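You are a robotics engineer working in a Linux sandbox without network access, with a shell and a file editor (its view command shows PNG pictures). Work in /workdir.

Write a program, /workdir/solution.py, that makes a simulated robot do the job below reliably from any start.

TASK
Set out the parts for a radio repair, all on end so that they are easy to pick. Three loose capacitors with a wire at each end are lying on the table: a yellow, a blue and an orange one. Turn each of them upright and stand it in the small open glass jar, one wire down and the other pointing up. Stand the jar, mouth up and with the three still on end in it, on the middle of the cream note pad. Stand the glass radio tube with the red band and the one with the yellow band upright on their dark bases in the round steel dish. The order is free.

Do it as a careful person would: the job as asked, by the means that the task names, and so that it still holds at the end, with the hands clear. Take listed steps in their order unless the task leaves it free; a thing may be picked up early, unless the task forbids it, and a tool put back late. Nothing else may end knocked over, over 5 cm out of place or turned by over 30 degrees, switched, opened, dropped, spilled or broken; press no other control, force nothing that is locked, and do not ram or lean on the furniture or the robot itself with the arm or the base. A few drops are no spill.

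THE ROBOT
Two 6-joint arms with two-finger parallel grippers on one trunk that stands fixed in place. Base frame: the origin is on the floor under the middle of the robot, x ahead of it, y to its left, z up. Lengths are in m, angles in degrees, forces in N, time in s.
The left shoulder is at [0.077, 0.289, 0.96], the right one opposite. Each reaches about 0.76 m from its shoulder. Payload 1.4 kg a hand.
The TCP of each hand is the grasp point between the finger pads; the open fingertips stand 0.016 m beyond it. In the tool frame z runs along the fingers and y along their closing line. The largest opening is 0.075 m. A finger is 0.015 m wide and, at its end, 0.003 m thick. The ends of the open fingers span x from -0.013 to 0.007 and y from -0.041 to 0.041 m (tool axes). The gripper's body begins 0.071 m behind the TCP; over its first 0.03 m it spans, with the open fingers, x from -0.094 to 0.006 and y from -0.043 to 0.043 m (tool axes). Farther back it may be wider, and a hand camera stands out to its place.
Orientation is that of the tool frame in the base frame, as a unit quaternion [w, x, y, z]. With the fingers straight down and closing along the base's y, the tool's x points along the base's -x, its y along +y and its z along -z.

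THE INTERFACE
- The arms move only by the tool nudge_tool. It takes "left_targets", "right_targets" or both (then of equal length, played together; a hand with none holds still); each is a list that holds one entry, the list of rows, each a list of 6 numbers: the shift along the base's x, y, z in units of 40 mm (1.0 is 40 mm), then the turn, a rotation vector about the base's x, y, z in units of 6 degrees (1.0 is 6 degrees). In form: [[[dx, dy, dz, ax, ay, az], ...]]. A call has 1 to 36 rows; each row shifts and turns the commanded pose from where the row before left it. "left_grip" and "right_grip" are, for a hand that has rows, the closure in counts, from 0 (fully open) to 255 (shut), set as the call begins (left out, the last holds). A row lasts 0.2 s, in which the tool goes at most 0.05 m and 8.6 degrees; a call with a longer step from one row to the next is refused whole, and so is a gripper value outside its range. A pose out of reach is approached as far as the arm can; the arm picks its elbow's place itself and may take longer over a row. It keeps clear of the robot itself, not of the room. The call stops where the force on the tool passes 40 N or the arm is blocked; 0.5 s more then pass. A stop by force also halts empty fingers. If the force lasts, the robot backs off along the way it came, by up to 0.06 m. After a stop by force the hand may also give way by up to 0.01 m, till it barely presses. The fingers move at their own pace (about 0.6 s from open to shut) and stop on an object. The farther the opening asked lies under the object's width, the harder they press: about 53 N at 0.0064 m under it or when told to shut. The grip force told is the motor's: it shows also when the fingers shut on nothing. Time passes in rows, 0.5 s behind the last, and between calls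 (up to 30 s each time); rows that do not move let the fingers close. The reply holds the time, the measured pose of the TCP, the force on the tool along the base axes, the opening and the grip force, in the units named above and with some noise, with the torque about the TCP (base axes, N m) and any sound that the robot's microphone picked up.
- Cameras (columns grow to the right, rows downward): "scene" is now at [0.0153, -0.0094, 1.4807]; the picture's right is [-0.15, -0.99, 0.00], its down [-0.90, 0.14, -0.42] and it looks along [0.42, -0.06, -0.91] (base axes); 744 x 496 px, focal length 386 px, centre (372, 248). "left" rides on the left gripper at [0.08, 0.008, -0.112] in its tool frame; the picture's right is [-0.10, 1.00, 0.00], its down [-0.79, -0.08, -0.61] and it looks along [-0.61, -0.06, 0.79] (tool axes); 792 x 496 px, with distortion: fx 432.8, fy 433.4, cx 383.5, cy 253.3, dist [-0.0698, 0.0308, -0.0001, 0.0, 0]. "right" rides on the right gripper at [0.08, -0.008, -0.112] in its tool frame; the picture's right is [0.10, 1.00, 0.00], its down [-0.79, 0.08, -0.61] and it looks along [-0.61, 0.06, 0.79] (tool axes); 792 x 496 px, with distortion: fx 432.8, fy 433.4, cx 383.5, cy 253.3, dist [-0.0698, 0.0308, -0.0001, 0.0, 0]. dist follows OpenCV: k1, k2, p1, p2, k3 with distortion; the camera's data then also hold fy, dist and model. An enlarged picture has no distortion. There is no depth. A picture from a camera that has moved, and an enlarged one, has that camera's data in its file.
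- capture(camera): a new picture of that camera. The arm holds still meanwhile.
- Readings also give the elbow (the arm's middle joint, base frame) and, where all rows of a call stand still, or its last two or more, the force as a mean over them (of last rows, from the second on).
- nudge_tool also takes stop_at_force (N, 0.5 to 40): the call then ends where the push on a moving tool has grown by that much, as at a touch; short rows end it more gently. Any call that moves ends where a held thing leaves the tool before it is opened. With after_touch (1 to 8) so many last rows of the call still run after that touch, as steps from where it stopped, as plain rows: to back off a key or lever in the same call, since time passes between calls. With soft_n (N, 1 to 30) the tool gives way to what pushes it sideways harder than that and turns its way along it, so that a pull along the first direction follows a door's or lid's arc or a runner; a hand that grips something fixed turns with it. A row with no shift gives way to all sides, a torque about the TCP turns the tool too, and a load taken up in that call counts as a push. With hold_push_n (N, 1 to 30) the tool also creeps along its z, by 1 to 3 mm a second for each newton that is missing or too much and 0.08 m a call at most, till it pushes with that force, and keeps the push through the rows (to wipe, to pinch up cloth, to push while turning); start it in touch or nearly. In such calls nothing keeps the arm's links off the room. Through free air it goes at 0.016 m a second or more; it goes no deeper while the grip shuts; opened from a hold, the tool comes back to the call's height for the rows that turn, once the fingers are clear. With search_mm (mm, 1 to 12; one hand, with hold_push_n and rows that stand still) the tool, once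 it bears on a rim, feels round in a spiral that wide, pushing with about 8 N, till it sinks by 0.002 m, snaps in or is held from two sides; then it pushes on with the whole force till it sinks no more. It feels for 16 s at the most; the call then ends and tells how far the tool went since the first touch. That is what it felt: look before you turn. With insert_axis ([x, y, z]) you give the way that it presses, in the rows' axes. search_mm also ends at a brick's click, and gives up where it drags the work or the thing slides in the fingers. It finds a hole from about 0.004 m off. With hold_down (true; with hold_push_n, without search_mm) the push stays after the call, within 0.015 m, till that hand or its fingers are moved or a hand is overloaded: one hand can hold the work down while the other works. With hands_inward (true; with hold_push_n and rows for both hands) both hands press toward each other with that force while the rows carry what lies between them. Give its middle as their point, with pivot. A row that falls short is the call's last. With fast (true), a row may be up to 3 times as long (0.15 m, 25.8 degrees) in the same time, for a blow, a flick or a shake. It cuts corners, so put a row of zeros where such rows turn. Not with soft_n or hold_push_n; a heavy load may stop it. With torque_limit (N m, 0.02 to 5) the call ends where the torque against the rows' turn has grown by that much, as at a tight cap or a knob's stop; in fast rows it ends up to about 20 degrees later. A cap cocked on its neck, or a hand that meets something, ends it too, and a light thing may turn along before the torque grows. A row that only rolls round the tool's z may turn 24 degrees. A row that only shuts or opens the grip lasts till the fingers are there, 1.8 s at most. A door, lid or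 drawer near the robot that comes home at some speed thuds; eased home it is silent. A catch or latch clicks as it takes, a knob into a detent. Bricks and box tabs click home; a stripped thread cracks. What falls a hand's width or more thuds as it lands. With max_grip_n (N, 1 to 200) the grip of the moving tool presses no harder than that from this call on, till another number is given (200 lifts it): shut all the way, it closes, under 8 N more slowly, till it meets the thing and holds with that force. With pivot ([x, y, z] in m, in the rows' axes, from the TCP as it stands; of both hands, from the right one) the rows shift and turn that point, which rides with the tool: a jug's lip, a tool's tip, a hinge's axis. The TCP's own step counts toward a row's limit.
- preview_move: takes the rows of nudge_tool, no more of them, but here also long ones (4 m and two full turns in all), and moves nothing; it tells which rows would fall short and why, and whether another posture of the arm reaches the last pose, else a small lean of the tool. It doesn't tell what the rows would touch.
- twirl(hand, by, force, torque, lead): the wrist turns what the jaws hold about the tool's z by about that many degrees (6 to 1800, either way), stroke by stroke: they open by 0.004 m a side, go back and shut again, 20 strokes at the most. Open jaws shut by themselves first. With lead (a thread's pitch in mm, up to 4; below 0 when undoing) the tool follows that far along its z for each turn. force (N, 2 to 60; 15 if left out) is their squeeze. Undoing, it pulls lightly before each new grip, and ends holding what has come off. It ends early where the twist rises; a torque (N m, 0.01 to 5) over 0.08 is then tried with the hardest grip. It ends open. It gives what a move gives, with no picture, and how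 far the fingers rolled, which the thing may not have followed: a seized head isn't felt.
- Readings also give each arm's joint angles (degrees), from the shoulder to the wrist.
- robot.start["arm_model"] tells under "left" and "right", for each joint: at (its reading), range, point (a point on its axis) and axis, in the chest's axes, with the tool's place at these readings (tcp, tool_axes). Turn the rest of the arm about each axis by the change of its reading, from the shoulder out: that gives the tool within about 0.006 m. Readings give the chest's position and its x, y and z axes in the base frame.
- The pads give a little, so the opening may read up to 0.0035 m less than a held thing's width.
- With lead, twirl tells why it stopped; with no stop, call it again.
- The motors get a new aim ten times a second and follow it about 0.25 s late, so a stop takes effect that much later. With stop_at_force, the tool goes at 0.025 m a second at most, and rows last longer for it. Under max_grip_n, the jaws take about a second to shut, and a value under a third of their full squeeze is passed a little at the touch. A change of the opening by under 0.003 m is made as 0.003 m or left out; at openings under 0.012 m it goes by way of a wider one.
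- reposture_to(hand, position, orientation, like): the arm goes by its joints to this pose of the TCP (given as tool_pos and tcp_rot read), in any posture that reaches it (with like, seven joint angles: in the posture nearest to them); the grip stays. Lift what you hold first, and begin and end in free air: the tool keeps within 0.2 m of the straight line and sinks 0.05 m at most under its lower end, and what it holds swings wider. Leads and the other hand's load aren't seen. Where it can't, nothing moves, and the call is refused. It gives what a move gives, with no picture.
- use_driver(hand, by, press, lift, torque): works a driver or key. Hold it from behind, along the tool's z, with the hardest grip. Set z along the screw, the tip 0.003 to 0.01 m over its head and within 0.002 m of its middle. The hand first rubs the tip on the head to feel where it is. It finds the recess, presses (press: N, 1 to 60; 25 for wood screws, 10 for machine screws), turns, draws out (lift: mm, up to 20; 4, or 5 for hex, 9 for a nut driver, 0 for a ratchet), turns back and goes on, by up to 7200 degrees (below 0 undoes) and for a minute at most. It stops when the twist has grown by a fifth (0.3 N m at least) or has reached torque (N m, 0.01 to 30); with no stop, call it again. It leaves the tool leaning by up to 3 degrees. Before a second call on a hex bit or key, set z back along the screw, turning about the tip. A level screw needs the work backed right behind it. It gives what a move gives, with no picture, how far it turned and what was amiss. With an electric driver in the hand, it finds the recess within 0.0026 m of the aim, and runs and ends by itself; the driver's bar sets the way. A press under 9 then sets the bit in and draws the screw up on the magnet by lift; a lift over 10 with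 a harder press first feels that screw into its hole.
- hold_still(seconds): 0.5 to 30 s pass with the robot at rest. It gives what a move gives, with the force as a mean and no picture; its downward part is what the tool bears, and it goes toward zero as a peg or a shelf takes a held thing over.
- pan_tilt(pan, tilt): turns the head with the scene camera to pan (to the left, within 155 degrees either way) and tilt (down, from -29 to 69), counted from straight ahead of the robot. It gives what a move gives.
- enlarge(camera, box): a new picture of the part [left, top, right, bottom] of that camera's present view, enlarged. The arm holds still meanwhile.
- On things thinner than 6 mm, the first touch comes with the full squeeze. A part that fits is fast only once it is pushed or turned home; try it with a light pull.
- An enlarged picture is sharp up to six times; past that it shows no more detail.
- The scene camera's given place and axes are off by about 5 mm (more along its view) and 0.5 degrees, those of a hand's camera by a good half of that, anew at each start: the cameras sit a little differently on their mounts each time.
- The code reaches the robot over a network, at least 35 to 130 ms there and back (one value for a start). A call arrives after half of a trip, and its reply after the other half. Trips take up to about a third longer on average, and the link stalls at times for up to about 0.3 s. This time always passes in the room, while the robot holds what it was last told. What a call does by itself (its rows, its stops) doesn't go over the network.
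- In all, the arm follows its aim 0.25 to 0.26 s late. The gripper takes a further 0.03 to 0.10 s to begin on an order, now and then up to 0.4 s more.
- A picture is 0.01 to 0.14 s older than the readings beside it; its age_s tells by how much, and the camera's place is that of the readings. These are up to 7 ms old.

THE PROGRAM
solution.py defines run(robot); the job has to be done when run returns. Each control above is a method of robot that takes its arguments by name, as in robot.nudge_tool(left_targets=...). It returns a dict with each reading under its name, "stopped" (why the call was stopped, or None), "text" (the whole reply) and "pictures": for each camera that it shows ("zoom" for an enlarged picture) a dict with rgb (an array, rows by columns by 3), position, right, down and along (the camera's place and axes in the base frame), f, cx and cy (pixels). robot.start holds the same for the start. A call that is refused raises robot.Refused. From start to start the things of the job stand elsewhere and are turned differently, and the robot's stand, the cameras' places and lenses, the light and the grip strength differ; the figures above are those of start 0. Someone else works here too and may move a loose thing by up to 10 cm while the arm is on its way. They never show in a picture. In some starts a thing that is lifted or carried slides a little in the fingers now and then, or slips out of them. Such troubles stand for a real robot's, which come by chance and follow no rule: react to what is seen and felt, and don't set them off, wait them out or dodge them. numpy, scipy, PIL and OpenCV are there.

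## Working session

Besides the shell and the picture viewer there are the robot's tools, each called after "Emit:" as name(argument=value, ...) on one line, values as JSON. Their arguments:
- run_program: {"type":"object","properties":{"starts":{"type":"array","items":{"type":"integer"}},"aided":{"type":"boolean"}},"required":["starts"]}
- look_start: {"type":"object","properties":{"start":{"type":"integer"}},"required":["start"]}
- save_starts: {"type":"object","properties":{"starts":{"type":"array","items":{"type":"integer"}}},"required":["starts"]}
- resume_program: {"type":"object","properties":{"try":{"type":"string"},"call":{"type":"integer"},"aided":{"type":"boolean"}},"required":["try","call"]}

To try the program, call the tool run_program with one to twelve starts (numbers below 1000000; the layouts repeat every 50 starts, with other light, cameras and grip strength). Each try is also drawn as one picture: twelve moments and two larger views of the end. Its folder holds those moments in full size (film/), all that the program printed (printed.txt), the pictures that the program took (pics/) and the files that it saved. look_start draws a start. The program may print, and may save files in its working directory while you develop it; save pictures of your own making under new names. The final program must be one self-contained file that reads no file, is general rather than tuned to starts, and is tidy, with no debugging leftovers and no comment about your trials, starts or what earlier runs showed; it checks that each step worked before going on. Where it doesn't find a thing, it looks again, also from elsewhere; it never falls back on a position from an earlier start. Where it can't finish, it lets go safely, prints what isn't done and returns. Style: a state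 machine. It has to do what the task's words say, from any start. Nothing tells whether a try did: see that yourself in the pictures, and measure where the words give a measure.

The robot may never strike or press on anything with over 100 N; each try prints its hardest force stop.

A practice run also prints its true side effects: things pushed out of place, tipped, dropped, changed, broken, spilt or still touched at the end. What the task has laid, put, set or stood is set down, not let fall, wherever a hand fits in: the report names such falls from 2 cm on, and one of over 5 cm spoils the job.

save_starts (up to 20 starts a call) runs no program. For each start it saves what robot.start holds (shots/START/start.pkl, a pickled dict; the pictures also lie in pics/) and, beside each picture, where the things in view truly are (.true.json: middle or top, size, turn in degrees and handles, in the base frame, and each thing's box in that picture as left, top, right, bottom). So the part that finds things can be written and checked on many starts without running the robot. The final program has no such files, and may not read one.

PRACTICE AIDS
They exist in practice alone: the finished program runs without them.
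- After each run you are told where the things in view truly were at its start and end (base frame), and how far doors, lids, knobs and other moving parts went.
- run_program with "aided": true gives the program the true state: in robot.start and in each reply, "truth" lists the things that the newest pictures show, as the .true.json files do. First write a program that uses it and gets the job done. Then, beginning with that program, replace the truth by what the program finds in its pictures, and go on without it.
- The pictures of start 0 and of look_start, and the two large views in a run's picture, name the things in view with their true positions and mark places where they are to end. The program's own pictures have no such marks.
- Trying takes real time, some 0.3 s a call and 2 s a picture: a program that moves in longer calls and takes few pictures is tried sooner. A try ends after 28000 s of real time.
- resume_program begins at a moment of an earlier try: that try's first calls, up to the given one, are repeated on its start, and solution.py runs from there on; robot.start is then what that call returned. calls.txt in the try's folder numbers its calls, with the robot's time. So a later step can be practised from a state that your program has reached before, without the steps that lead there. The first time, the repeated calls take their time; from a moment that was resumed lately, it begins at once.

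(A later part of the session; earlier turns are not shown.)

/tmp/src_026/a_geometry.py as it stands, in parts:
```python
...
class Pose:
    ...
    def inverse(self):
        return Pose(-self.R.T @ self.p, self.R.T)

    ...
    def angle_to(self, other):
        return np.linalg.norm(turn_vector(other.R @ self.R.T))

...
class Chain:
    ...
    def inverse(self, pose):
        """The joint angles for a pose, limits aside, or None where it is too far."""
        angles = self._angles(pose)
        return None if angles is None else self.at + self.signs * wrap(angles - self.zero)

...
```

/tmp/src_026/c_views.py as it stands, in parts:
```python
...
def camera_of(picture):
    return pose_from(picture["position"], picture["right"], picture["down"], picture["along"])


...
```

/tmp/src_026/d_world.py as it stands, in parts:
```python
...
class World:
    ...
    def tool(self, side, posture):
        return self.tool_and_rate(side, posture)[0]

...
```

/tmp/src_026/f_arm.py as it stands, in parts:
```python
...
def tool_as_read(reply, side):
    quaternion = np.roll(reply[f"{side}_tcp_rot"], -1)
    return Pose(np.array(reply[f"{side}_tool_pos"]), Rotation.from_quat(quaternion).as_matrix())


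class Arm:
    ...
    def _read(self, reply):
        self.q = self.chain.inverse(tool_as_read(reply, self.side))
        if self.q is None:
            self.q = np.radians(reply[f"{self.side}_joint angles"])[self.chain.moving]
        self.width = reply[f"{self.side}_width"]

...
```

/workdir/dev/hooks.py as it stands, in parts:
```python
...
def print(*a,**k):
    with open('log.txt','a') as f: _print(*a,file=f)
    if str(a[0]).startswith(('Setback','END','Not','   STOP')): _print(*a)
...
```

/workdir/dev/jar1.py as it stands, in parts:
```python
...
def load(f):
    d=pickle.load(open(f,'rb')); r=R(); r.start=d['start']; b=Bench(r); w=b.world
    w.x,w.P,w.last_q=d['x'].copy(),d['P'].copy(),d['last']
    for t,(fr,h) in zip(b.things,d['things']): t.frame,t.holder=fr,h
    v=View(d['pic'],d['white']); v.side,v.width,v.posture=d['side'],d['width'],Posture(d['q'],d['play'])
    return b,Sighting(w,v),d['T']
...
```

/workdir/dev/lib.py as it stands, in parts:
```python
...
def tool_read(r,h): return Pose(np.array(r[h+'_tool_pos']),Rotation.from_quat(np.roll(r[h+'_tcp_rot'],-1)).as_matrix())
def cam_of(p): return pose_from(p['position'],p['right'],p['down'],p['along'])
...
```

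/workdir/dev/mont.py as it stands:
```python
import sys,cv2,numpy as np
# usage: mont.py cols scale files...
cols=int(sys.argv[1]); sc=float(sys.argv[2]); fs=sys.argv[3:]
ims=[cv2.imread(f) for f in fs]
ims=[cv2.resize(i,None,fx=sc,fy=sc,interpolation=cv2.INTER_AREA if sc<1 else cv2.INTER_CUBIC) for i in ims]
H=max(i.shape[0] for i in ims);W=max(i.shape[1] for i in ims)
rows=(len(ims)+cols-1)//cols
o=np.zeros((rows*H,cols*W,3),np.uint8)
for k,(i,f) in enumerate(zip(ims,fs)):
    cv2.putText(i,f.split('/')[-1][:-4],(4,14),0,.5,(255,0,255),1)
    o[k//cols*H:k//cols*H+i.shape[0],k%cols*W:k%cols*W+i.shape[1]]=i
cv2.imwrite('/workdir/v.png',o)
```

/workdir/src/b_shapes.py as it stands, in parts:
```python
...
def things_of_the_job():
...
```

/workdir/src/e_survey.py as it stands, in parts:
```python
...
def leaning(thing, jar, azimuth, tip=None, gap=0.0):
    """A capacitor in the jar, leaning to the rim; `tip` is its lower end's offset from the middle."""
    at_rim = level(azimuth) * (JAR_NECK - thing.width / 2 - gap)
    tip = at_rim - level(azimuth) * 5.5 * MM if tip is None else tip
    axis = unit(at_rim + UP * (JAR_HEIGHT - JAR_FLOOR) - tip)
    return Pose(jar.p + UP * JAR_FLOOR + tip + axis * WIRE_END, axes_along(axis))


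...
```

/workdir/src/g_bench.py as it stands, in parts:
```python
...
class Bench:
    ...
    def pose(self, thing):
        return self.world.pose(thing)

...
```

Emit:
run_program(starts=[124,125,126,127,128,129], aided=true)

```text
start 124: the program ran to its end; ended at 730 s after 385 calls; force stops 0; side effects: none; picture: runs/035_start124/film.png
truly, at the start (base frame, m): electrolytic capacitor middle [0.305, 0.178, 0.766], turned -89.0 degrees; nut jar top [0.494, 0.011, 0.764], turned -11.0 degrees; dipped film capacitor middle [0.355, -0.081, 0.767], turned 114.0 degrees; polyester capacitor middle [0.381, 0.127, 0.765], turned 118.0 degrees; small glass jar middle [0.494, 0.011, 0.786], turned -11.0 degrees; stock list pad middle [0.449, 0.254, 0.762], turned 90.0 degrees; six-volt radio tube middle [0.418, -0.184, 0.802], turned 153.0 degrees; dish top [0.415, -0.357, 0.774], turned -65.0 degrees; four-volt radio tube middle [0.43, -0.113, 0.807], turned -156.0 degrees; steel parts dish middle [0.415, -0.357, 0.781], turned -65.0 degrees; old paper capacitor middle [0.585, -0.235, 0.768], turned -80.0 degrees; large carbon resistor middle [0.585, 0.0, 0.764], turned -82.0 degrees; film resistor middle [0.635, -0.035, 0.764], turned -102.0 degrees; jar lid middle [0.57, 0.3, 0.766], turned -90.0 degrees
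truly, at the end (base frame, m): electrolytic capacitor middle [0.437, 0.243, 0.811], turned 102.0 degrees; nut jar top [0.446, 0.245, 0.768], turned 26.0 degrees; dipped film capacitor middle [0.451, 0.242, 0.809], turned 28.0 degrees; polyester capacitor middle [0.447, 0.256, 0.815], turned 86.0 degrees; small glass jar middle [0.446, 0.245, 0.79], turned 26.0 degrees; stock list pad middle [0.449, 0.254, 0.762], turned 90.0 degrees; six-volt radio tube middle [0.447, -0.36, 0.816], turned 135.0 degrees; dish top [0.415, -0.357, 0.774], turned -65.0 degrees; four-volt radio tube middle [0.406, -0.329, 0.821], turned 147.0 degrees; steel parts dish middle [0.415, -0.357, 0.781], turned -65.0 degrees; sponge middle [0.5, -0.54, 0.776]; parts scale tare button middle [0.604, -0.51, 0.779], slid to -0.0 (shut 0.0, open 0.002); jar lid middle [0.57, 0.3, 0.766], turned -90.0 degrees
truly, parts that move: parts scale tare button slides from 0 (shut) to 2 (open) mm: -0 at the start, -0 to -0 on the way, -0 at the end; tester test key slides from 0 (shut) to 2 (open) mm: -0 at the start, -0 to -0 on the way, -0 at the end; tester range dial turns from 0 (shut) to 120 (open) degrees: 0 at the start, 0 to 0 on the way, 0 at the end; case lid turns from 0 (shut) to 150 (open) degrees: -0 at the start, -0 to -0 on the way, -0 at the end
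Setback: the blue capacitor met something on its way into the jar.
Setback: the blue capacitor met something on its way into the jar.
Setback: the blue capacitor met something on its way into the jar.
Not done: the yellow capacitor is not in its place.
END jar-pad [-3 -9 28] caps [ 5 -3 45]/66 [-9 -2 47]/106 [ 1 11 51]/96 tubes [32 -3 35]/0 [-9 28 40]/0
END calls 385 t 729.7 real 722 {'pan_tilt': 1, 'nudge_tool': 567, 'enlarge': 14, 'capture': 79}

start 125: the program ran to its end; ended at 601 s after 303 calls; force stops 0; side effects: none; picture: runs/035_start125/film.png
truly, at the start (base frame, m): electrolytic capacitor middle [0.39, 0.037, 0.766], turned -168.0 degrees; nut jar top [0.454, -0.059, 0.764], turned 30.0 degrees; dipped film capacitor middle [0.472, -0.219, 0.767], turned -130.0 degrees; polyester capacitor middle [0.555, -0.001, 0.765], turned -92.0 degrees; small glass jar middle [0.454, -0.059, 0.786], turned 30.0 degrees; stock list pad middle [0.453, 0.261, 0.762], turned -50.0 degrees; six-volt radio tube middle [0.549, -0.103, 0.802], turned -99.0 degrees; dish top [0.474, -0.413, 0.774], turned -125.0 degrees; four-volt radio tube middle [0.543, -0.226, 0.807], turned -60.0 degrees; steel parts dish middle [0.474, -0.413, 0.781], turned -125.0 degrees; old paper capacitor middle [0.635, -0.285, 0.768], turned -80.0 degrees; large carbon resistor middle [0.635, -0.05, 0.764], turned -82.0 degrees; jar lid middle [0.62, 0.25, 0.766], turned -90.0 degrees; film resistor middle [0.685, -0.085, 0.764], turned -102.0 degrees
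truly, at the end (base frame, m): electrolytic capacitor middle [0.455, 0.252, 0.812], turned 175.0 degrees; nut jar top [0.455, 0.262, 0.768], turned 72.0 degrees; dipped film capacitor middle [0.447, 0.264, 0.814], turned 150.0 degrees; polyester capacitor middle [0.461, 0.268, 0.81], turned -69.0 degrees; small glass jar middle [0.455, 0.262, 0.79], turned 72.0 degrees; stock list pad middle [0.453, 0.261, 0.762], turned -50.0 degrees; six-volt radio tube middle [0.501, -0.417, 0.816], turned -136.0 degrees; dish top [0.474, -0.413, 0.774], turned -125.0 degrees; four-volt radio tube middle [0.456, -0.432, 0.821], turned -56.0 degrees; steel parts dish middle [0.474, -0.413, 0.781], turned -125.0 degrees; sponge middle [0.55, -0.59, 0.776]
truly, parts that move: tester test key slides from 0 (shut) to 2 (open) mm: -0 at the start, -0 to -0 on the way, -0 at the end; tester range dial turns from 0 (shut) to 120 (open) degrees: 0 at the start, 0 to 0 on the way, 0 at the end; left sprung contact slides from 0 (shut) to 1 (open) mm: -0 at the start, -0 to -0 on the way, -0 at the end; parts scale tare button slides from 0 (shut) to 2 (open) mm: -0 at the start, -0 to -0 on the way, -0 at the end
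Setback: the yellow capacitor is not seen where it should be.
Not done: the blue capacitor is not in its place.
Not done: the yellow capacitor is not in its place.
END jar-pad [ 2  1 28] caps [-8  2 50]/78 [  0 -10  48]/108 [ 6  6 46]/118 tubes [27 -4 35]/0 [-18 -19  40]/0
END calls 303 t 601.1 real 554 {'pan_tilt': 1, 'nudge_tool': 406, 'enlarge': 12, 'capture': 81}

start 126: the program ran to its end; ended at 548 s after 288 calls; force stops 0; side effects: none; picture: runs/035_start126/film.png
truly, at the start (base frame, m): electrolytic capacitor middle [0.459, 0.055, 0.766], turned -44.0 degrees; nut jar top [0.424, -0.026, 0.764], turned -157.0 degrees; dipped film capacitor middle [0.371, -0.142, 0.767], turned -67.0 degrees; polyester capacitor middle [0.543, 0.097, 0.765], turned -104.0 degrees; small glass jar middle [0.424, -0.026, 0.786], turned -157.0 degrees; stock list pad middle [0.481, 0.297, 0.762], turned -51.0 degrees; six-volt radio tube middle [0.556, -0.184, 0.802], turned 38.0 degrees; dish top [0.429, -0.332, 0.774], turned -120.0 degrees; steel parts dish middle [0.429, -0.332, 0.781], turned -120.0 degrees; old paper capacitor middle [0.635, -0.235, 0.768], turned -80.0 degrees; jar lid middle [0.62, 0.3, 0.766], turned -90.0 degrees; large carbon resistor middle [0.635, 0.0, 0.764], turned -82.0 degrees; film resistor middle [0.685, -0.035, 0.764], turned -102.0 degrees; tester test key middle [0.741, -0.234, 0.8], slid to -0.0 (shut 0.0, open 0.002); sponge middle [0.55, -0.54, 0.776]; tester range dial middle [0.743, -0.284, 0.808], turned to 0.0 degrees (shut 0.0, open 120.0)
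truly, at the end (base frame, m): electrolytic capacitor middle [0.482, 0.307, 0.815], turned 2.0 degrees; nut jar top [0.484, 0.297, 0.768], turned -114.0 degrees; dipped film capacitor middle [0.476, 0.294, 0.814], turned 8.0 degrees; polyester capacitor middle [0.494, 0.293, 0.815], turned 131.0 degrees; small glass jar middle [0.484, 0.297, 0.79], turned -114.0 degrees; stock list pad middle [0.481, 0.297, 0.762], turned -51.0 degrees; six-volt radio tube middle [0.455, -0.334, 0.816], turned 26.0 degrees; dish top [0.429, -0.332, 0.774], turned -120.0 degrees; four-volt radio tube middle [0.407, -0.314, 0.821], turned -10.0 degrees; steel parts dish middle [0.429, -0.332, 0.781], turned -120.0 degrees; sponge middle [0.55, -0.54, 0.776]
truly, parts that move: tester test key slides from 0 (shut) to 2 (open) mm: -0 at the start, -0 to -0 on the way, -0 at the end; tester range dial turns from 0 (shut) to 120 (open) degrees: 0 at the start, 0 to 0 on the way, 0 at the end; parts scale tare button slides from 0 (shut) to 2 (open) mm: -0 at the start, -0 to -0 on the way, -0 at the end
Not done: the yellow capacitor is not in its place.
END jar-pad [ 3  0 28] caps [-8 -3 50]/87 [-2 10 51]/93 [10 -4 51]/96 tubes [26 -2 35]/0 [-22  18  40]/0
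END calls 288 t 547.4 real 510 {'pan_tilt': 1, 'nudge_tool': 376, 'enlarge': 16, 'capture': 71}

start 127: the program ran to its end; ended at 519 s after 277 calls; force stops 0; side effects: none; picture: runs/035_start127/film.png
truly, at the start (base frame, m): electrolytic capacitor middle [0.332, 0.115, 0.766], turned -177.0 degrees; nut jar top [0.485, -0.06, 0.764], turned 58.0 degrees; dipped film capacitor middle [0.321, -0.001, 0.767], turned -129.0 degrees; polyester capacitor middle [0.491, 0.034, 0.765], turned 81.0 degrees; small glass jar middle [0.485, -0.06, 0.786], turned 58.0 degrees; stock list pad middle [0.364, 0.34, 0.762], turned -93.0 degrees; six-volt radio tube middle [0.445, -0.148, 0.802], turned 124.0 degrees; dish top [0.374, -0.301, 0.774], turned 95.0 degrees; four-volt radio tube middle [0.548, -0.356, 0.807], turned 79.0 degrees; steel parts dish middle [0.374, -0.301, 0.781], turned 95.0 degrees; large carbon resistor middle [0.585, 0.0, 0.764], turned -82.0 degrees; old paper capacitor middle [0.585, -0.235, 0.768], turned -80.0 degrees; jar lid middle [0.57, 0.3, 0.766], turned -90.0 degrees; film resistor middle [0.635, -0.035, 0.764], turned -102.0 degrees; tester test key middle [0.691, -0.234, 0.8], slid to -0.0 (shut 0.0, open 0.002); tester range dial middle [0.693, -0.284, 0.808], turned to 0.0 degrees (shut 0.0, open 120.0)
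truly, at the end (base frame, m): electrolytic capacitor middle [0.37, 0.348, 0.814], turned -30.0 degrees; nut jar top [0.364, 0.341, 0.768], turned 114.0 degrees; dipped film capacitor middle [0.368, 0.333, 0.814], turned 124.0 degrees; polyester capacitor middle [0.354, 0.345, 0.814], turned 154.0 degrees; small glass jar middle [0.364, 0.341, 0.79], turned 114.0 degrees; stock list pad middle [0.365, 0.34, 0.762], turned -93.0 degrees; six-volt radio tube middle [0.406, -0.298, 0.816], turned 102.0 degrees; dish top [0.374, -0.301, 0.774], turned 95.0 degrees; four-volt radio tube middle [0.364, -0.273, 0.821], turned 41.0 degrees; steel parts dish middle [0.374, -0.301, 0.781], turned 95.0 degrees; sponge middle [0.5, -0.54, 0.776]; parts scale tare button middle [0.604, -0.51, 0.779], slid to -0.0 (shut 0.0, open 0.002); jar lid middle [0.57, 0.3, 0.766], turned -90.0 degrees
truly, parts that move: tester test key slides from 0 (shut) to 2 (open) mm: -0 at the start, -0 to -0 on the way, -0 at the end; tester range dial turns from 0 (shut) to 120 (open) degrees: 0 at the start, 0 to 0 on the way, 0 at the end; parts scale tare button slides from 0 (shut) to 2 (open) mm: -0 at the start, -0 to -0 on the way, -0 at the end; left sprung contact slides from 0 (shut) to 1 (open) mm: -0 at the start, -0 to -0 on the way, -0 at the end; case lid turns from 0 (shut) to 150 (open) degrees: -0 at the start, -0 to -0 on the way, -0 at the end
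Not done: the blue capacitor is not in its place.
Not done: the yellow capacitor is not in its place.
END jar-pad [-1  1 28] caps [ 4 -8 50]/95 [ 6  7 50]/81 [-10   4  50]/98 tubes [32  3 35]/0 [-10  28  40]/0
END calls 277 t 518.9 real 486 {'pan_tilt': 1, 'nudge_tool': 355, 'enlarge': 12, 'capture': 67}

start 128: the program ran to its end; ended at 459 s after 255 calls; force stops 0; side effects: none; picture: runs/035_start128/film.png
truly, at the start (base frame, m): electrolytic capacitor middle [0.383, 0.043, 0.766], turned -42.0 degrees; nut jar top [0.495, 0.021, 0.764], turned -34.0 degrees; dipped film capacitor middle [0.358, -0.113, 0.767], turned -94.0 degrees; polyester capacitor middle [0.531, 0.103, 0.765], turned -144.0 degrees; small glass jar middle [0.495, 0.021, 0.786], turned -34.0 degrees; stock list pad middle [0.528, 0.263, 0.762], turned 176.0 degrees; six-volt radio tube middle [0.577, 0.004, 0.802], turned -72.0 degrees; dish top [0.493, -0.318, 0.774], turned -70.0 degrees; four-volt radio tube middle [0.468, -0.108, 0.807], turned 65.0 degrees; steel parts dish middle [0.493, -0.318, 0.781], turned -70.0 degrees; old paper capacitor middle [0.635, -0.185, 0.768], turned -80.0 degrees; large carbon resistor middle [0.635, 0.05, 0.764], turned -82.0 degrees
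truly, at the end (base frame, m): electrolytic capacitor middle [0.52, 0.254, 0.814], turned 83.0 degrees; nut jar top [0.526, 0.261, 0.768], turned -9.0 degrees; dipped film capacitor middle [0.535, 0.262, 0.814], turned -166.0 degrees; polyester capacitor middle [0.517, 0.267, 0.815], turned -119.0 degrees; small glass jar middle [0.526, 0.261, 0.79], turned -9.0 degrees; stock list pad middle [0.528, 0.263, 0.762], turned 176.0 degrees; six-volt radio tube middle [0.523, -0.319, 0.816], turned -88.0 degrees; dish top [0.493, -0.318, 0.774], turned -70.0 degrees; four-volt radio tube middle [0.486, -0.293, 0.821], turned 10.0 degrees; sponge middle [0.55, -0.49, 0.776]; steel parts dish middle [0.493, -0.318, 0.781], turned -70.0 degrees
truly, parts that move: tester test key slides from 0 (shut) to 2 (open) mm: -0 at the start, -0 to -0 on the way, -0 at the end; tester range dial turns from 0 (shut) to 120 (open) degrees: 0 at the start, 0 to 0 on the way, 0 at the end; parts scale tare button slides from 0 (shut) to 2 (open) mm: -0 at the start, -0 to -0 on the way, -0 at the end; left sprung contact slides from 0 (shut) to 1 (open) mm: -0 at the start, -0 to -0 on the way, -0 at the end
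Not done: the blue capacitor is not in its place.
Not done: the yellow capacitor is not in its place.
END jar-pad [-2 -2 28] caps [ 9  1 50]/95 [-6 -7 50]/79 [-9  6 51]/86 tubes [30 -1 35]/0 [-7 25 40]/0
END calls 255 t 458.9 real 439 {'pan_tilt': 1, 'nudge_tool': 320, 'enlarge': 10, 'capture': 65}

start 129: the program ran to its end; ended at 597 s after 307 calls; force stops 0; side effects: none; picture: runs/035_start129/film.png
truly, at the start (base frame, m): electrolytic capacitor middle [0.375, -0.074, 0.766], turned 162.0 degrees; nut jar top [0.473, -0.124, 0.764], turned 166.0 degrees; dipped film capacitor middle [0.395, -0.221, 0.767], turned -169.0 degrees; polyester capacitor middle [0.537, -0.04, 0.765], turned 95.0 degrees; small glass jar middle [0.473, -0.124, 0.786], turned 166.0 degrees; stock list pad middle [0.5, 0.224, 0.762], turned 155.0 degrees; six-volt radio tube middle [0.53, -0.21, 0.802], turned 148.0 degrees; dish top [0.466, -0.434, 0.774], turned 96.0 degrees; four-volt radio tube middle [0.477, -0.302, 0.807], turned 165.0 degrees; steel parts dish middle [0.466, -0.434, 0.781], turned 96.0 degrees; old paper capacitor middle [0.635, -0.285, 0.768], turned -80.0 degrees; large carbon resistor middle [0.635, -0.05, 0.764], turned -82.0 degrees
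truly, at the end (base frame, m): electrolytic capacitor middle [0.489, 0.22, 0.81], turned -63.0 degrees; nut jar top [0.495, 0.225, 0.768], turned -160.0 degrees; dipped film capacitor middle [0.503, 0.221, 0.814], turned -53.0 degrees; polyester capacitor middle [0.494, 0.236, 0.815], turned 102.0 degrees; small glass jar middle [0.495, 0.225, 0.79], turned -160.0 degrees; stock list pad middle [0.5, 0.224, 0.762], turned 155.0 degrees; six-volt radio tube middle [0.494, -0.44, 0.816], turned 122.0 degrees; dish top [0.466, -0.434, 0.774], turned 96.0 degrees; four-volt radio tube middle [0.462, -0.405, 0.821], turned 120.0 degrees; steel parts dish middle [0.466, -0.434, 0.781], turned 96.0 degrees; sponge middle [0.55, -0.59, 0.776]
truly, parts that move: tester test key slides from 0 (shut) to 2 (open) mm: -0 at the start, -0 to -0 on the way, -0 at the end; tester range dial turns from 0 (shut) to 120 (open) degrees: 0 at the start, 0 to 0 on the way, 0 at the end; parts scale tare button slides from 0 (shut) to 2 (open) mm: -0 at the start, -0 to -0 on the way, -0 at the end
Not done: the blue capacitor is not in its place.
END jar-pad [-5  1 28] caps [ 8 -4 50]/79 [-6 -5 46]/72 [-1 11 51]/83 tubes [28 -6 35]/0 [-4 29 40]/0
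END calls 307 t 597.1 real 563 {'pan_tilt': 1, 'nudge_tool': 430, 'enlarge': 11, 'capture': 71}
```

```bash
cd /workdir && : > dev/mode.txt; for r in runs/035*; do echo $r $(grep -h "approach c" $r/log.txt | awk '{print $4"/"$5"/"$7"/"$8}'); done; grep -n "approach cB" -A200 runs/035_start124/log.txt | grep -v "look l\|look r" | cut -c1-110 | awk 'NR<=95' | grep -v "feel.* -[0-9.]*\]$" | cut -d- -f2-
```

```text
runs/035_start124 cO/left/h0/t40 cO/left/h90/t-15 cB/left/h0/t40 cB/left/h315/t0 cY/left/h0/t40
runs/035_start125 cO/right/h0/t45 cO/left/h180/t40 cO/left/h330/t0 cB/left/h0/t35 cY/left/h0/t46 cY/left/h30/t15
runs/035_start126 cO/left/h0/t40 cO/left/h90/t0 cB/left/h0/t40 cB/left/h60/t0 cY/left/h0/t40
runs/035_start127 cO/left/h180/t35 cO/left/h345/t0 cB/left/h0/t15 cB/left/h180/t40 cY/left/h0/t40
runs/035_start128 cO/left/h0/t40 cO/left/h90/t0 cB/left/h0/t40 cY/left/h0/t40
runs/035_start129 cO/left/h-12/t46 cO/left/h300/t0 cB/left/h0/t35 cY/left/h180/t40 cY/left/h105/t0
119:180 t=319 approach cB left direct h0 t40 l0
185 t=332 take
     touch 190 [-3.6 -0.1 -0.3]
193 t=344 carry w 11.2
     plan jar h-75 az100 rise60 s0.4
197 t=360 insert
     plan jar h-77 az80 rise60 s-0.1
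     feel 201 [-0.7 -0.2  0.6]
     feel 207 [-1.5  0.6  0. ]
     feel 209 [ 2.4 -0.5  6.5]
209 t=378 ease_past_rim
     feel 214 [0.5 1.5 7.1]
Setback: the blue capacitor met something on its way into the jar.
214 t=386 recover
215 t=389 look_anew
   220 survey changed ['jar', 'cO'] lost [] jar(5.2 7.4 -0.0) cO(6.0 6.8 0.6 tilt 29/118) heights cO 45.6/
220 t=401 carry w 11.0
     plan jar h58 az80 rise60 s0.7
224 t=415 insert
     plan jar h-94 az40 rise62 s0.0
     feel 236 [-0.1  0.5 -2. ]
     feel 238 [ 0.5 -0.3  2.2]
     feel 240 [ 2.  -1.8  8.8]
240 t=457 ease_past_rim
     feel 245 [1.  0.5 2.8]
Setback: the blue capacitor met something on its way into the jar.
245 t=465 recover
246 t=467 look_anew
   251 survey changed [] lost []  heights cO 42.7/45.0
251 t=479 carry w 11.0
     plan jar h43 az60 rise60 s0.6
255 t=494 insert
     plan jar h43 az60 rise60 s0.6
     feel 261 [0.1 0.4 0.7]
     feel 267 [-1.2  1.1  0. ]
     feel 269 [1.9 2.6 6.6]
269 t=513 ease_past_rim
     feel 273 [ 0.7 -1.3  2.1]
Setback: the blue capacitor met something on its way into the jar.
273 t=520 recover
274 t=522 look_anew
   279 survey changed [] lost []  heights cO 43.2/45.0
279 t=538 carry w 11.0
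     plan jar h91 az80 rise66 s0.2
283 t=550 insert
     plan jar h56 az100 rise60 s1.2
     feel 288 [-1.3  2.5 -2. ]
     feel 293 [-0.8 -0.4  0.5]
     feel 295 [0.  3.9 6.2]
295 t=569 ease_past_rim
299 t=576 release
   306 survey changed [] lost []  heights cB 50.7/50.0 cO 45.2/45.0
214:306 t=591 approach cB left direct h315 t0 l9
313 t=602 take
322 t=618 carry w 12.7
     plan jar h-45 az140 rise60 s0.6
325 t=624 insert
     plan jar h-10 az180 rise60 s0.1
     feel 330 [-0.2 -0.3 -0. ]
     feel 337 [-1.6  0.6  5.7]
337 t=645 ease_past_rim
343 t=654 release
   350 survey changed [] lost []  heights cB 51.9/51.0 cO 46.2/45.0
350 t=666 approach cY left direct h0 t40 l0
355 t=678 take
     touch 359 [ 1.5 -0.6 -0.3]
362 t=688 carry w 9.2
     plan jar h-89 az100 rise64 s0.4
366 t=702 insert
     plan jar h-89 az100 rise64 s0.8
     feel 371 [ 0.2 -1.3  0.4]
378 t=718 release
```

```bash
cd /workdir && cat > dev/rel.py <<'EOF'
import pickle,sys,numpy as np
log=pickle.load(open(sys.argv[1]+'/calls.pkl','rb')); want=set()
for a in sys.argv[2:]:
    lo,_,hi=a.partition('-'); want|=set(range(int(lo),int(hi or lo)+1))
T={}
for n,name,k,rep in log:
    T.update({t['name']:t for t in rep.get('truth') or []})
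    if n in want and name=='nudge_tool':
        j=np.array(T['small glass jar']['centre'])*1e3; o='%d jar(%.0f %.0f)/%s'%(n,j[0],j[1],T['small glass jar']['tilt'])
        for c,s in(('electrolytic','B'),('dipped film','O'),('polyester','Y')):
            t=T[c+' capacitor']; d=np.array(t['centre'])*1e3-j+[0,0,26]
            if np.hypot(*d[:2])<40: o+='  %s r%.1f az%.0f z%.0f /%s'%(s,np.hypot(*d[:2]),np.degrees(np.arctan2(d[1],d[0])),d[2],t['tilt'])
        print(o,' F',rep['left_contact_force'])
EOF
python3 dev/rel.py runs/035_start124 205-214 236-245 267-273 293-300 335-344
```

```text
205 jar(443 253)/0  B r16.3 az79 z75 /96  O r3.6 az-34 z44 /116  F [-2.4, -1.0, 1.7]
207 jar(443 253)/0  B r15.3 az79 z68 /96  O r3.6 az-34 z44 /116  F [-2.0, -0.4, 2.8]
208 jar(446 251)/0  B r15.5 az75 z67 /98  O r4.2 az-45 z43 /116  F [-4.0, -0.1, 3.8]
209 jar(446 250)/0  B r15.5 az75 z68 /98  O r4.2 az-45 z44 /116  F [-2.1, 0.4, 4.5]
210 jar(446 250)/0  B r11.0 az90 z70 /97  O r5.1 az-101 z45 /118  F [2.0, 2.2, -2.3]
211 jar(446 250)/0  B r12.0 az90 z71 /96  O r5.1 az-101 z45 /118  F [1.5, 1.0, -1.7]
212 jar(446 250)/0  B r13.0 az90 z71 /96  O r5.1 az-101 z45 /118  F [-1.0, -1.6, 1.4]
213 jar(446 250)/0  B r13.2 az81 z68 /97  O r5.1 az-101 z45 /118  F [-1.7, -1.6, 4.4]
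214 jar(446 250)/0  B r13.2 az81 z68 /97  O r5.1 az-101 z45 /118  F [-2.4, -1.7, 3.1]
236 jar(446 249)/0  B r14.4 az34 z72 /94  O r4.1 az-104 z45 /118  F [-0.7, 0.3, 1.9]
238 jar(446 249)/0  B r13.9 az30 z68 /95  O r4.1 az-104 z45 /118  F [0.2, 1.9, 2.4]
239 jar(447 247)/0  B r13.0 az32 z68 /96  O r4.1 az-104 z45 /118  F [-5.6, -2.4, 5.0]
240 jar(447 247)/1  B r13.4 az27 z67 /96  O r5.1 az-101 z44 /118  F [-0.5, 1.6, 4.5]
241 jar(446 247)/1  B r9.2 az41 z65 /94  O r5.4 az-112 z44 /118  F [3.5, 3.0, -2.0]
242 jar(446 247)/0  B r9.9 az45 z67 /94  O r5.1 az-101 z45 /119  F [-0.3, -0.7, -2.2]
243 jar(446 247)/0  B r10.6 az41 z71 /94  O r5.1 az-101 z45 /119  F [4.3, 2.0, -2.4]
244 jar(446 247)/0  B r10.6 az41 z61 /94  O r5.1 az-101 z44 /119  F [0.0, -1.2, 1.5]
245 jar(446 247)/0  B r10.6 az41 z61 /94  O r5.1 az-101 z45 /119  F [0.1, -1.3, 2.4]
267 jar(446 247)/0  B r14.9 az70 z68 /84  O r5.0 az-90 z45 /119  F [0.6, 1.2, 2.3]
268 jar(448 247)/3  B r16.8 az73 z67 /85  O r4.0 az-90 z45 /118  F [-1.6, 0.3, 4.4]
269 jar(447 247)/1  B r17.5 az66 z67 /86  O r4.1 az-76 z43 /118  F [-2.7, 2.6, 3.9]
270 jar(447 247)/0  B r12.4 az76 z74 /84  O r4.1 az-76 z44 /119  F [0.1, 1.5, -2.2]
271 jar(447 247)/0  B r10.4 az73 z73 /83  O r5.0 az-90 z44 /118  F [-2.0, 2.6, 1.4]
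272 jar(447 246)/0  B r10.8 az68 z63 /84  O r4.0 az-90 z44 /118  F [0.2, 0.8, 2.8]
273 jar(447 246)/0  B r10.8 az68 z63 /84  O r4.0 az-90 z44 /118  F [-0.8, 1.6, 3.1]
293 jar(447 246)/0  B r15.1 az98 z68 /85  O r5.4 az-112 z45 /118  F [0.1, -0.2, 2.4]
294 jar(447 248)/4  B r16.0 az94 z66 /87  O r3.6 az-56 z44 /114  F [-1.6, 1.8, 4.4]
295 jar(447 249)/5  B r16.0 az94 z66 /87  O r2.8 az-45 z44 /112  F [-2.1, 0.5, 4.9]
296 jar(447 247)/0  B r13.2 az99 z73 /85  O r3.6 az-56 z44 /115  F [0.7, 1.1, -1.4]
297 jar(447 247)/0  B r10.0 az96 z73 /85  O r4.1 az-76 z45 /99  F [-2.1, 2.7, 0.7]
298 jar(447 246)/0  B r11.0 az95 z59 /84  O r5.4 az-68 z44 /98  F [-0.3, 0.9, 1.5]
299 jar(447 246)/0  B r10.0 az96 z59 /85  O r6.3 az-72 z45 /97  F [2.9, -1.2, -0.6]
300 jar(447 246)/0  B r8.1 az97 z50 /99  O r6.3 az-72 z45 /97  F [1.3, -0.5, -0.9]
335 jar(446 247)/0  B r13.2 az171 z67 /94  O r5.8 az-59 z44 /80  F [-2.0, 1.9, 2.0]
336 jar(446 247)/0  B r12.0 az175 z68 /94  O r5.8 az-59 z45 /80  F [-2.4, 0.9, 5.6]
337 jar(446 247)/0  B r12.0 az175 z68 /94  O r5.8 az-59 z45 /80  F [-3.4, 0.3, 6.1]
338 jar(446 247)/0  B r12.0 az175 z68 /94  O r5.8 az-59 z45 /80  F [-4.6, 1.7, 1.0]
339 jar(446 247)/0  B r9.1 az174 z71 /94  O r7.2 az-56 z45 /76  F [1.4, -0.5, -0.9]
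340 jar(446 247)/0  B r8.0 az180 z73 /94  O r7.2 az-56 z46 /75  F [4.7, -1.1, 0.1]
341 jar(446 246)/1  B r7.3 az164 z63 /94  O r7.8 az-50 z45 /71  F [1.6, -0.6, 2.3]
342 jar(446 246)/0  B r8.2 az166 z60 /94  O r7.8 az-50 z45 /70  F [-0.7, 0.5, 1.1]
343 jar(446 246)/0  B r8.2 az166 z60 /94  O r7.2 az-56 z46 /70  F [3.7, -1.0, -0.3]
344 jar(446 246)/0  B r9.2 az167 z51 /94  O r5.4 az-22 z45 /64  F [4.8, -1.2, -0.8]
```

```bash
cd /workdir && awk '($1>=190 && $1<=296 && $2=="look")' runs/035_start124/log.txt | cut -c1-130; python3 dev/mont.py 3 0.53 runs/035_start124/ov/197_left.jpg runs/035_start124/ov/199_left.jpg runs/035_start124/ov/206_left.jpg runs/035_start124/ov/255_left.jpg runs/035_start124/ov/258_left.jpg runs/035_start124/ov/266_left.jpg
```

```text
   193 look l found cY,cB cB(3.6 9.0 0.7 tilt 90/0) jar(4.9 7.3 0.0)
   196 look l found cO,cY,jar,pad,cB cB(5.1 7.0 4.7 tilt 7/97) jar(4.9 7.3 0.0)
   197 look l found cO,cY,jar,pad cB(5.3 7.1 4.7 tilt 7/97) jar(5.1 7.1 0.0)
   197 look l found cO,cY,jar,pad cB(5.3 7.1 4.7 tilt 7/97) jar(5.1 7.1 0.0)
   199 look l found cY,pad,cB cB(5.2 8.2 4.4 tilt 7/96) jar(5.1 7.1 0.0)
   204 look l found cY,pad,cB cB(5.9 6.6 2.7 tilt 7/96) jar(5.1 10.1 0.0)
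   206 look l found cY,pad,cB cB(5.7 7.2 2.8 tilt 7/96) jar(5.1 11.1 0.0)
   223 look l found cO,jar,pad,cB cB(5.4 7.6 4.1 tilt 7/83) jar(5.3 7.7 -0.0)
   224 look l found cO,jar,pad cB(5.3 7.2 4.2 tilt 7/83) jar(5.3 7.6 -0.0)
   224 look l found cO,jar,pad cB(5.3 7.3 4.2 tilt 7/83) jar(5.4 7.7 -0.0)
   229 look l found cY,pad,cB cB(5.9 7.3 3.6 tilt 7/94) jar(5.4 7.7 -0.0)
   235 look l found cY,pad,cB cB(5.4 8.0 3.2 tilt 7/94) jar(5.4 7.7 -0.0)
   237 look l found cY,pad,cB cB(5.0 7.9 2.7 tilt 7/94) jar(5.4 7.7 -0.0)
   254 look l found cO,jar,pad,cB cB(5.4 8.3 3.9 tilt 7/83) jar(5.4 8.5 -0.0)
   255 look l found cO,jar,pad cB(5.4 8.2 3.8 tilt 7/83) jar(5.6 7.9 -0.0)
   255 look l found cO,jar,pad cB(5.4 8.1 3.8 tilt 7/83) jar(5.6 7.8 -0.0)
   257 look l found pad,cB cB(5.3 8.3 3.7 tilt 6/84) jar(5.6 7.7 -0.0)
   264 look l found pad,cB cB(5.4 8.0 2.7 tilt 7/83) jar(5.6 7.7 -0.0)
   266 look l found pad,cB cB(5.2 7.6 2.6 tilt 6/83) jar(5.6 7.7 -0.0)
   282 look l found cO,jar,pad,cB cB(4.9 8.2 4.4 tilt 7/83) jar(4.6 8.2 -0.0)
   283 look l found cO,jar,pad cB(4.9 8.2 4.0 tilt 7/83) jar(5.0 8.4 -0.0)
   283 look l found cO,jar,pad cB(5.0 8.1 3.7 tilt 7/83) jar(4.9 8.3 0.0)
   285 look l found pad,cB cB(5.4 8.1 3.9 tilt 6/84) jar(4.9 8.3 0.0)
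   290 look l found pad,cB cB(5.1 7.4 3.2 tilt 6/85) jar(4.9 8.3 0.0)
   292 look l found pad,cB cB(4.9 6.0 2.7 tilt 6/85) jar(4.9 8.3 0.0)[ WARN:0@0.015] global loadsave.cpp:275 findDecoder imread_('runs/035_start124/ov/258_left.jpg'): can't open/read file: check file path/integrity
Traceback (most recent call last):
  File "/workdir/dev/mont.py", line 5, in <module>
    ims=[cv2.resize(i,None,fx=sc,fy=sc,interpolation=cv2.INTER_AREA if sc<1 else cv2.INTER_CUBIC) for i in ims]
         ~~~~~~~~~~^^^^^^^^^^^^^^^^^^^^^^^^^^^^^^^^^^^^^^^^^^^^^^^^^^^^^^^^^^^^^^^^^^^^^^^^^^^^^^
cv2.error: OpenCV(4.12.0) /io/opencv/modules/imgproc/src/resize.cpp:4208: error: (-215:Assertion failed) !ssize.empty() in function 'resize'
```

```bash
cd /workdir && cat > /tmp/t1.py <<'EOF'
exec(open('/workdir/dev/lib.py').read())
log=pickle.load(open('runs/035_start124/calls.pkl','rb'))
for n,name,k,rep in log:
    if 228<=n<=240:
        T={t['name']:t for t in rep.get('truth') or []}
        print(n,name[:5],np.array(rep.get('left_tool_pos',[0]))*1e3,*[(c[:4],np.array(T[c]['centre'])*1e3) for c in('electrolytic capacitor','small glass jar') if c in T])
th=things_of_the_job()[0]
p=leaning(th,Pose(np.zeros(3),np.eye(3)),0,gap=.0035); print(p.p*1e3,(p.p+p.axis*.026)*1e3)
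EOF
python3 /tmp/t1.py; awk '($1>=224 && $1<=240) || $1=="feel" && $2>=224 && $2<=240' runs/035_start124/log.txt | cut -c1-120
```

```text
228 nudge [461.1 273.7 902.1] ('elec', array([459., 258., 885.])) ('smal', array([446., 249., 790.]))
229 captu [0.] ('elec', array([459., 258., 885.])) ('smal', array([446., 249., 790.]))
230 nudge [461.9 275.4 894.1] ('elec', array([460., 259., 877.])) ('smal', array([446., 249., 790.]))
231 nudge [463.2 276.3 895. ] ('elec', array([462., 260., 877.])) ('smal', array([446., 249., 790.]))
232 nudge [462.7 274.5 884.9] ('elec', array([461., 260., 868.])) ('smal', array([446., 249., 790.]))
233 nudge [461.7 273.7 873.9] ('elec', array([460., 260., 857.])) ('smal', array([446., 249., 790.]))
234 nudge [458.5 271.6 861.8] ('elec', array([457., 257., 845.])) ('smal', array([446., 249., 790.]))
235 captu [0.] ('elec', array([457., 257., 845.])) ('smal', array([446., 249., 790.]))
236 nudge [459.  271.3 852.4] ('elec', array([458., 257., 836.])) ('smal', array([446., 249., 790.]))
237 captu [0.] ('elec', array([458., 257., 836.])) ('smal', array([446., 249., 790.]))
238 nudge [458.8 269.9 848.6] ('elec', array([458., 256., 832.])) ('smal', array([446., 249., 790.]))
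239 nudge [459.3 268.2 847.7] ('elec', array([458., 254., 832.])) ('smal', array([447., 247., 790.]))
240 nudge [459.6 267.9 847.8] ('elec', array([459., 253., 832.])) ('smal', array([447., 247., 791.]))
[ 8.3  0.  50.2] [11.3  0.  76. ]
   224 look l found cO,jar,pad cB(5.3 7.2 4.2 tilt 7/83) jar(5.3 7.6 -0.0)
   224 look l found cO,jar,pad cB(5.3 7.3 4.2 tilt 7/83) jar(5.4 7.7 -0.0)
224 t=415 insert
   229 look l found cY,pad,cB cB(5.9 7.3 3.6 tilt 7/94) jar(5.4 7.7 -0.0)
     feel 232 [ 0.8  1.  -1.1]
     feel 233 [ 0.8  1.3 -1.1]
     feel 234 [-1.4  0.  -2.3]
   235 look l found cY,pad,cB cB(5.4 8.0 3.2 tilt 7/94) jar(5.4 7.7 -0.0)
     feel 236 [-0.1  0.5 -2. ]
   237 look l found cY,pad,cB cB(5.0 7.9 2.7 tilt 7/94) jar(5.4 7.7 -0.0)
     feel 238 [ 0.5 -0.3  2.2]
     feel 240 [ 2.  -1.8  8.8]
240 t=457 ease_past_rim
```

```bash
cd /workdir && cat > /tmp/t2.py <<'EOF'
exec(open('/workdir/dev/lib.py').read())
run='runs/035_start124'
S=pickle.load(open(run+'/st/224.pkl','rb')); start=S['start']
for c,p in start['pictures'].items(): p['rgb']=cv2.imread(run+'/pics/000_%s.png'%c)[...,::-1].copy()
class R: pass
r=R(); r.start=start; job=Job(r); w=job.world; w.x,w.P=S['x'].copy(),S['P'].copy()
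for t,(fr,h) in zip(job.bench.things,S['things']): t.frame,t.holder=fr,h
b=job.bench; th=b.capacitors[0]; held=b.pose(th); jar=b.pose(b.jar)
print('held',held.p*1e3,held.axis*100,'jar',jar.p*1e3,jar.axis*100)
log=pickle.load(open(run+'/calls.pkl','rb')); arm=job.arms['left']
for n,name,k,rep in log:
    if 227<=n<=240 and name=='nudge_tool':
        T={t['name']:t for t in rep.get('truth') or []}
        arm._read(rep); c=arm.pose@held
        print(n,'est',(c.p-jar.p)*1e3,'axis',c.axis*100,'true',(np.array(T['electrolytic capacitor']['centre'])-T['small glass jar']['centre'])*1e3+[0,0,26],np.degrees(arm.q))
EOF
python3 /tmp/t2.py
```

```text
held [-6.1  0.4 17.6] [ 76.5  -0.2 -64.4] jar [451.3 256.7 764. ] [ -0.   0. 100.]
227 est [  2.7   2.2 132.8] axis [ 3.3  2.8 99.9] true [  5.   2. 130.] [-16.8  49.6  73.9  83.2  43.7  59.4]
228 est [ 11.6   9.3 124.1] axis [ 8.1  7.4 99.4] true [ 13.   9. 121.] [-18.4  51.7  74.2  81.7  40.9  63.2]
230 est [ 12.4  10.9 116.1] axis [ 9.1  7.5 99.3] true [ 14.  10. 113.] [-18.7  52.3  74.9  80.1  40.8  64.1]
231 est [ 13.9  11.7 117. ] axis [ 8.2  7.6 99.4] true [ 16.  11. 113.] [-18.8  52.1  75.1  79.7  40.5  64.3]
232 est [ 13.4  10.  106.8] axis [ 7.7  7.4 99.4] true [ 15.  11. 104.] [-18.5  53.   75.8  77.9  40.6  64.1]
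233 est [12.4  9.3 95.8] axis [ 7.8  7.1 99.4] true [14. 11. 93.] [-18.5  53.7  77.   75.7  40.7  64.4]
234 est [ 9.   7.1 83.8] axis [ 9.2  7.8 99.3] true [11.  8. 81.] [-18.3  55.1  77.9  74.5  40.6  64.2]
236 est [ 9.6  6.8 74.4] axis [ 8.6  7.4 99.3] true [12.  8. 72.] [-18.3  55.9  78.4  72.5  40.6  64.5]
238 est [ 9.5  5.3 70.6] axis [ 8.1  8.1 99.3] true [12.  7. 68.] [-18.2  56.2  79.1  71.4  40.1  64.5]
239 est [10.2  3.2 69.9] axis [ 8.1 10.3 99.1] true [11.  7. 68.] [-18.2  56.7  79.4  71.   38.8  64.5]
240 est [10.5  2.9 70.1] axis [ 8.1 10.8 99.1] true [12.  6. 67.] [-18.2  56.7  79.5  70.9  38.4  64.6]
```

```bash
cd /workdir && cat >> /tmp/t2.py <<'EOF'
import json
caps=[n for n,name,k,rep in log if name=='capture' and k['camera']=='left']
files=sorted(glob.glob(run+'/pics/*_left.json'))[1:]; print(len(caps),len(files))
prev={}; last=None
for n,name,k,rep in log:
    if 'left_tool_pos' in rep: last=rep
    prev[n]=last
for n,f in zip(caps,files):
    if 190<n<296:
        p=json.load(open(f)); tool=cam_of(p)@b.mounts['left'].inverse(); rd=tool_read(prev[n],'left')
        print(n,(tool.p-rd.p)*1e3,round(np.degrees(tool.angle_to(rd)),2),end=' | ')
EOF
python3 /tmp/t2.py | tail -2; grep -n "def err_of" -A7 dev/hooks.py | head -3
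```

```text
81 81
193 [-1.1  1.6 -0.5] 0.15 | 196 [3.4 0.9 0.9] 0.13 | 197 [3.4 0.9 0.9] 0.13 | 199 [3.4 1.2 0.7] 0.16 | 204 [3.2 1.2 1. ] 0.1 | 206 [3.2 1.3 0.9] 0.07 | 223 [-0.2  3.9  0.4] 0.11 | 224 [-0.4  3.5  0.5] 0.1 | 229 [3.2 0.7 0.7] 0.11 | 235 [3.1 0.3 0.7] 0.11 | 237 [3.2 0.5 0.6] 0.04 | 254 [0.3 4.3 0.6] 0.07 | 255 [0.3 4.2 0.6] 0.07 | 257 [0.1 4.2 0.6] 0.1 | 264 [0.2 4.4 0.7] 0.14 | 266 [0.6 4.  0.4] 0.11 | 282 [-1.5  2.9  0.5] 0.03 | 283 [-1.5  2.9  0.5] 0.03 | 285 [-0.3  3.8  0.6] 0.12 | 290 [-0.4  4.   0.4] 0.2 | 292 [-0.5  3.8  0.5] 0.15 | 22:def err_of(job,th,sg=None):
23-    spy=job.robot
24-    if th is None or th.frame is None or TN[th.name] not in spy.fresh: return ''
```

```bash
cd /workdir && cat > dev/disc.py <<'EOF'
exec(open('/workdir/dev/lib.py').read())
import json
for run in sys.argv[1:]:
    log=pickle.load(open(run+'/calls.pkl','rb')); S=pickle.load(open(sorted(glob.glob(run+'/st/*.pkl'))[0],'rb')); start=S['start']; o=run[5:]
    for side in SIDES:
        mount=tool_as_read(start,side).inverse()@camera_of(start['pictures'][side])
        caps=[n for n,name,k,rep in log if name=='capture' and k['camera']==side]; files=sorted(glob.glob(run+'/pics/*_%s.json'%side))[1:]
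        prev={}; last=None
        for n,name,k,rep in log:
            if side+'_tool_pos' in rep: last=rep
            prev[n]=last
        A=[];D=[];W=[];An=[]
        for n,f in zip(caps,files):
            tool=cam_of(json.load(open(f)))@mount.inverse(); rd=tool_read(prev[n],side)
            A.append(np.hstack([rd.R,np.eye(3)])); D.append((tool.p-rd.p)*1e3); An.append(np.degrees(tool.angle_to(rd)))
        D=np.array(D); A=np.vstack(A); x=np.linalg.lstsq(A,D.ravel(),rcond=None)[0]; res=D.ravel()-A@x
        o+='  %s max %.1f m%s b%s res %.2f/%.1f ang %.2f'%(side[0],np.linalg.norm(D,axis=1).max(),x[:3],x[3:],res.std(),abs(res).max(),np.median(An))
    print(o)
EOF
python3 dev/disc.py runs/035* runs/031*
```

```text
035_start124  l max 4.4 m[ 0.9 -2.1  0.9] b[0.9 1.7 0.7] res 0.14/0.7 ang 0.13  r max 3.0 m[ 1.3 -0.6  0.7] b[1.4 0.4 0.5] res 0.16/0.4 ang 0.10
035_start125  l max 2.6 m[-0.7  1.2  0.6] b[-0.7 -1.1  0.5] res 0.16/0.5 ang 0.11  r max 1.3 m[-0.7  0.1  0.6] b[-0.9 -0.2  0.5] res 0.16/0.5 ang 0.08
035_start126  l max 4.1 m[ 1.  -1.5  0.6] b[0.7 1.5 0.6] res 0.22/0.9 ang 0.10  r max 2.5 m[ 1.1 -0.3  0.5] b[1.  0.4 0.6] res 0.18/0.5 ang 0.10
035_start127  l max 2.6 m[ 0.8 -0.9  0.3] b[0.9 0.9 0.4] res 0.16/0.4 ang 0.13  r max 1.7 m[1.  0.1 0.2] b[ 0.9 -0.1  0.4] res 0.15/0.5 ang 0.08
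035_start128  l max 3.1 m[0.2 1.7 0.6] b[ 0.4 -1.5  0.5] res 0.18/0.4 ang 0.09  r max 1.8 m[-0.6  0.7  0.3] b[-0.7 -0.9  0.5] res 0.17/0.5 ang 0.15
035_start129  l max 4.2 m[0.2 2.  0.8] b[ 0.1 -2.   0.7] res 0.16/0.4 ang 0.16  r max 3.4 m[-1.   1.4  0.6] b[-1.  -1.3  0.5] res 0.17/0.6 ang 0.11
031_start112  l max 2.6 m[-0.4  1.3  0.3] b[-0.3 -1.1  0.3] res 0.17/0.6 ang 0.20  r max 1.4 m[-0.9  0.1  0.3] b[-0.8 -0.2  0.3] res 0.17/0.5 ang 0.10
031_start113  l max 3.7 m[ 1.  -1.3  0.6] b[0.9 1.3 0.5] res 0.20/0.6 ang 0.22  r max 2.1 m[ 0.8 -0.2  0.6] b[1.1 0.2 0.5] res 0.15/0.5 ang 0.15
031_start114  l max 2.6 m[-0.  -1.4  0.3] b[0.  1.5 0.5] res 0.18/0.6 ang 0.10  r max 1.9 m[ 0.8 -0.6  0.6] b[0.8 0.5 0.5] res 0.20/0.5 ang 0.11
031_start115  l max 3.6 m[-0.1 -1.6  1. ] b[0.2 1.7 0.6] res 0.16/0.4 ang 0.13  r max 2.4 m[ 0.9 -0.6  0.5] b[0.9 0.6 0.6] res 0.16/0.4 ang 0.16
031_start116  l max 2.8 m[0.5 1.3 0.6] b[ 0.3 -1.4  0.5] res 0.15/0.5 ang 0.12  r max 2.4 m[-0.5  1.2  0.5] b[-0.6 -0.9  0.5] res 0.26/1.4 ang 0.15
031_start117  l max 3.1 m[0.1 1.4 0.4] b[ 0.3 -1.4  0.5] res 0.17/0.7 ang 0.11  r max 2.2 m[-0.3  1.   0.5] b[-0.5 -1.   0.3] res 0.15/0.3 ang 0.10
031_start118  l max 3.1 m[-1.9 -0.8  0.4] b[-1.5  0.8  0.5] res 0.19/0.9 ang 0.14  r max 2.3 m[-0.4 -1.2  0.9] b[-0.5  1.1  0.7] res 0.19/0.6 ang 0.08
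031_start119  l max 3.3 m[-1.6 -0.6  0.9] b[-1.4  0.7  0.7] res 0.21/0.9 ang 0.16  r max 2.2 m[-0.1 -1.4  0.7] b[-0.2  1.1  0.5] res 0.26/1.3 ang 0.11
031_start120  l max 2.7 m[1.3 0.5 0.1] b[ 1.1 -0.6  0.4] res 0.17/0.6 ang 0.15  r max 1.6 m[0.1 0.7 0.7] b[ 0.1 -0.9  0.5] res 0.14/0.3 ang 0.10
031_start121  l max 4.4 m[0.8 1.8 0.8] b[ 0.9 -1.9  0.8] res 0.19/0.5 ang 0.10  r max 3.3 m[-0.2  1.7  0.7] b[-0.5 -1.4  0.7] res 0.31/1.5 ang 0.14
031_start122  l max 3.2 m[ 1.4 -0.5  0.6] b[1.4 0.9 0.6] res 0.16/0.4 ang 0.11  r max 2.5 m[1.1 0.5 0.7] b[ 1.1 -0.4  0.6] res 0.16/0.4 ang 0.07
031_start123  l max 3.8 m[ 0.9 -1.5  0.9] b[1.  1.4 0.7] res 0.14/0.4 ang 0.09  r max 2.1 m[ 1.1 -0.1  0.6] b[1.1 0.2 0.4] res 0.15/0.4 ang 0.10
```

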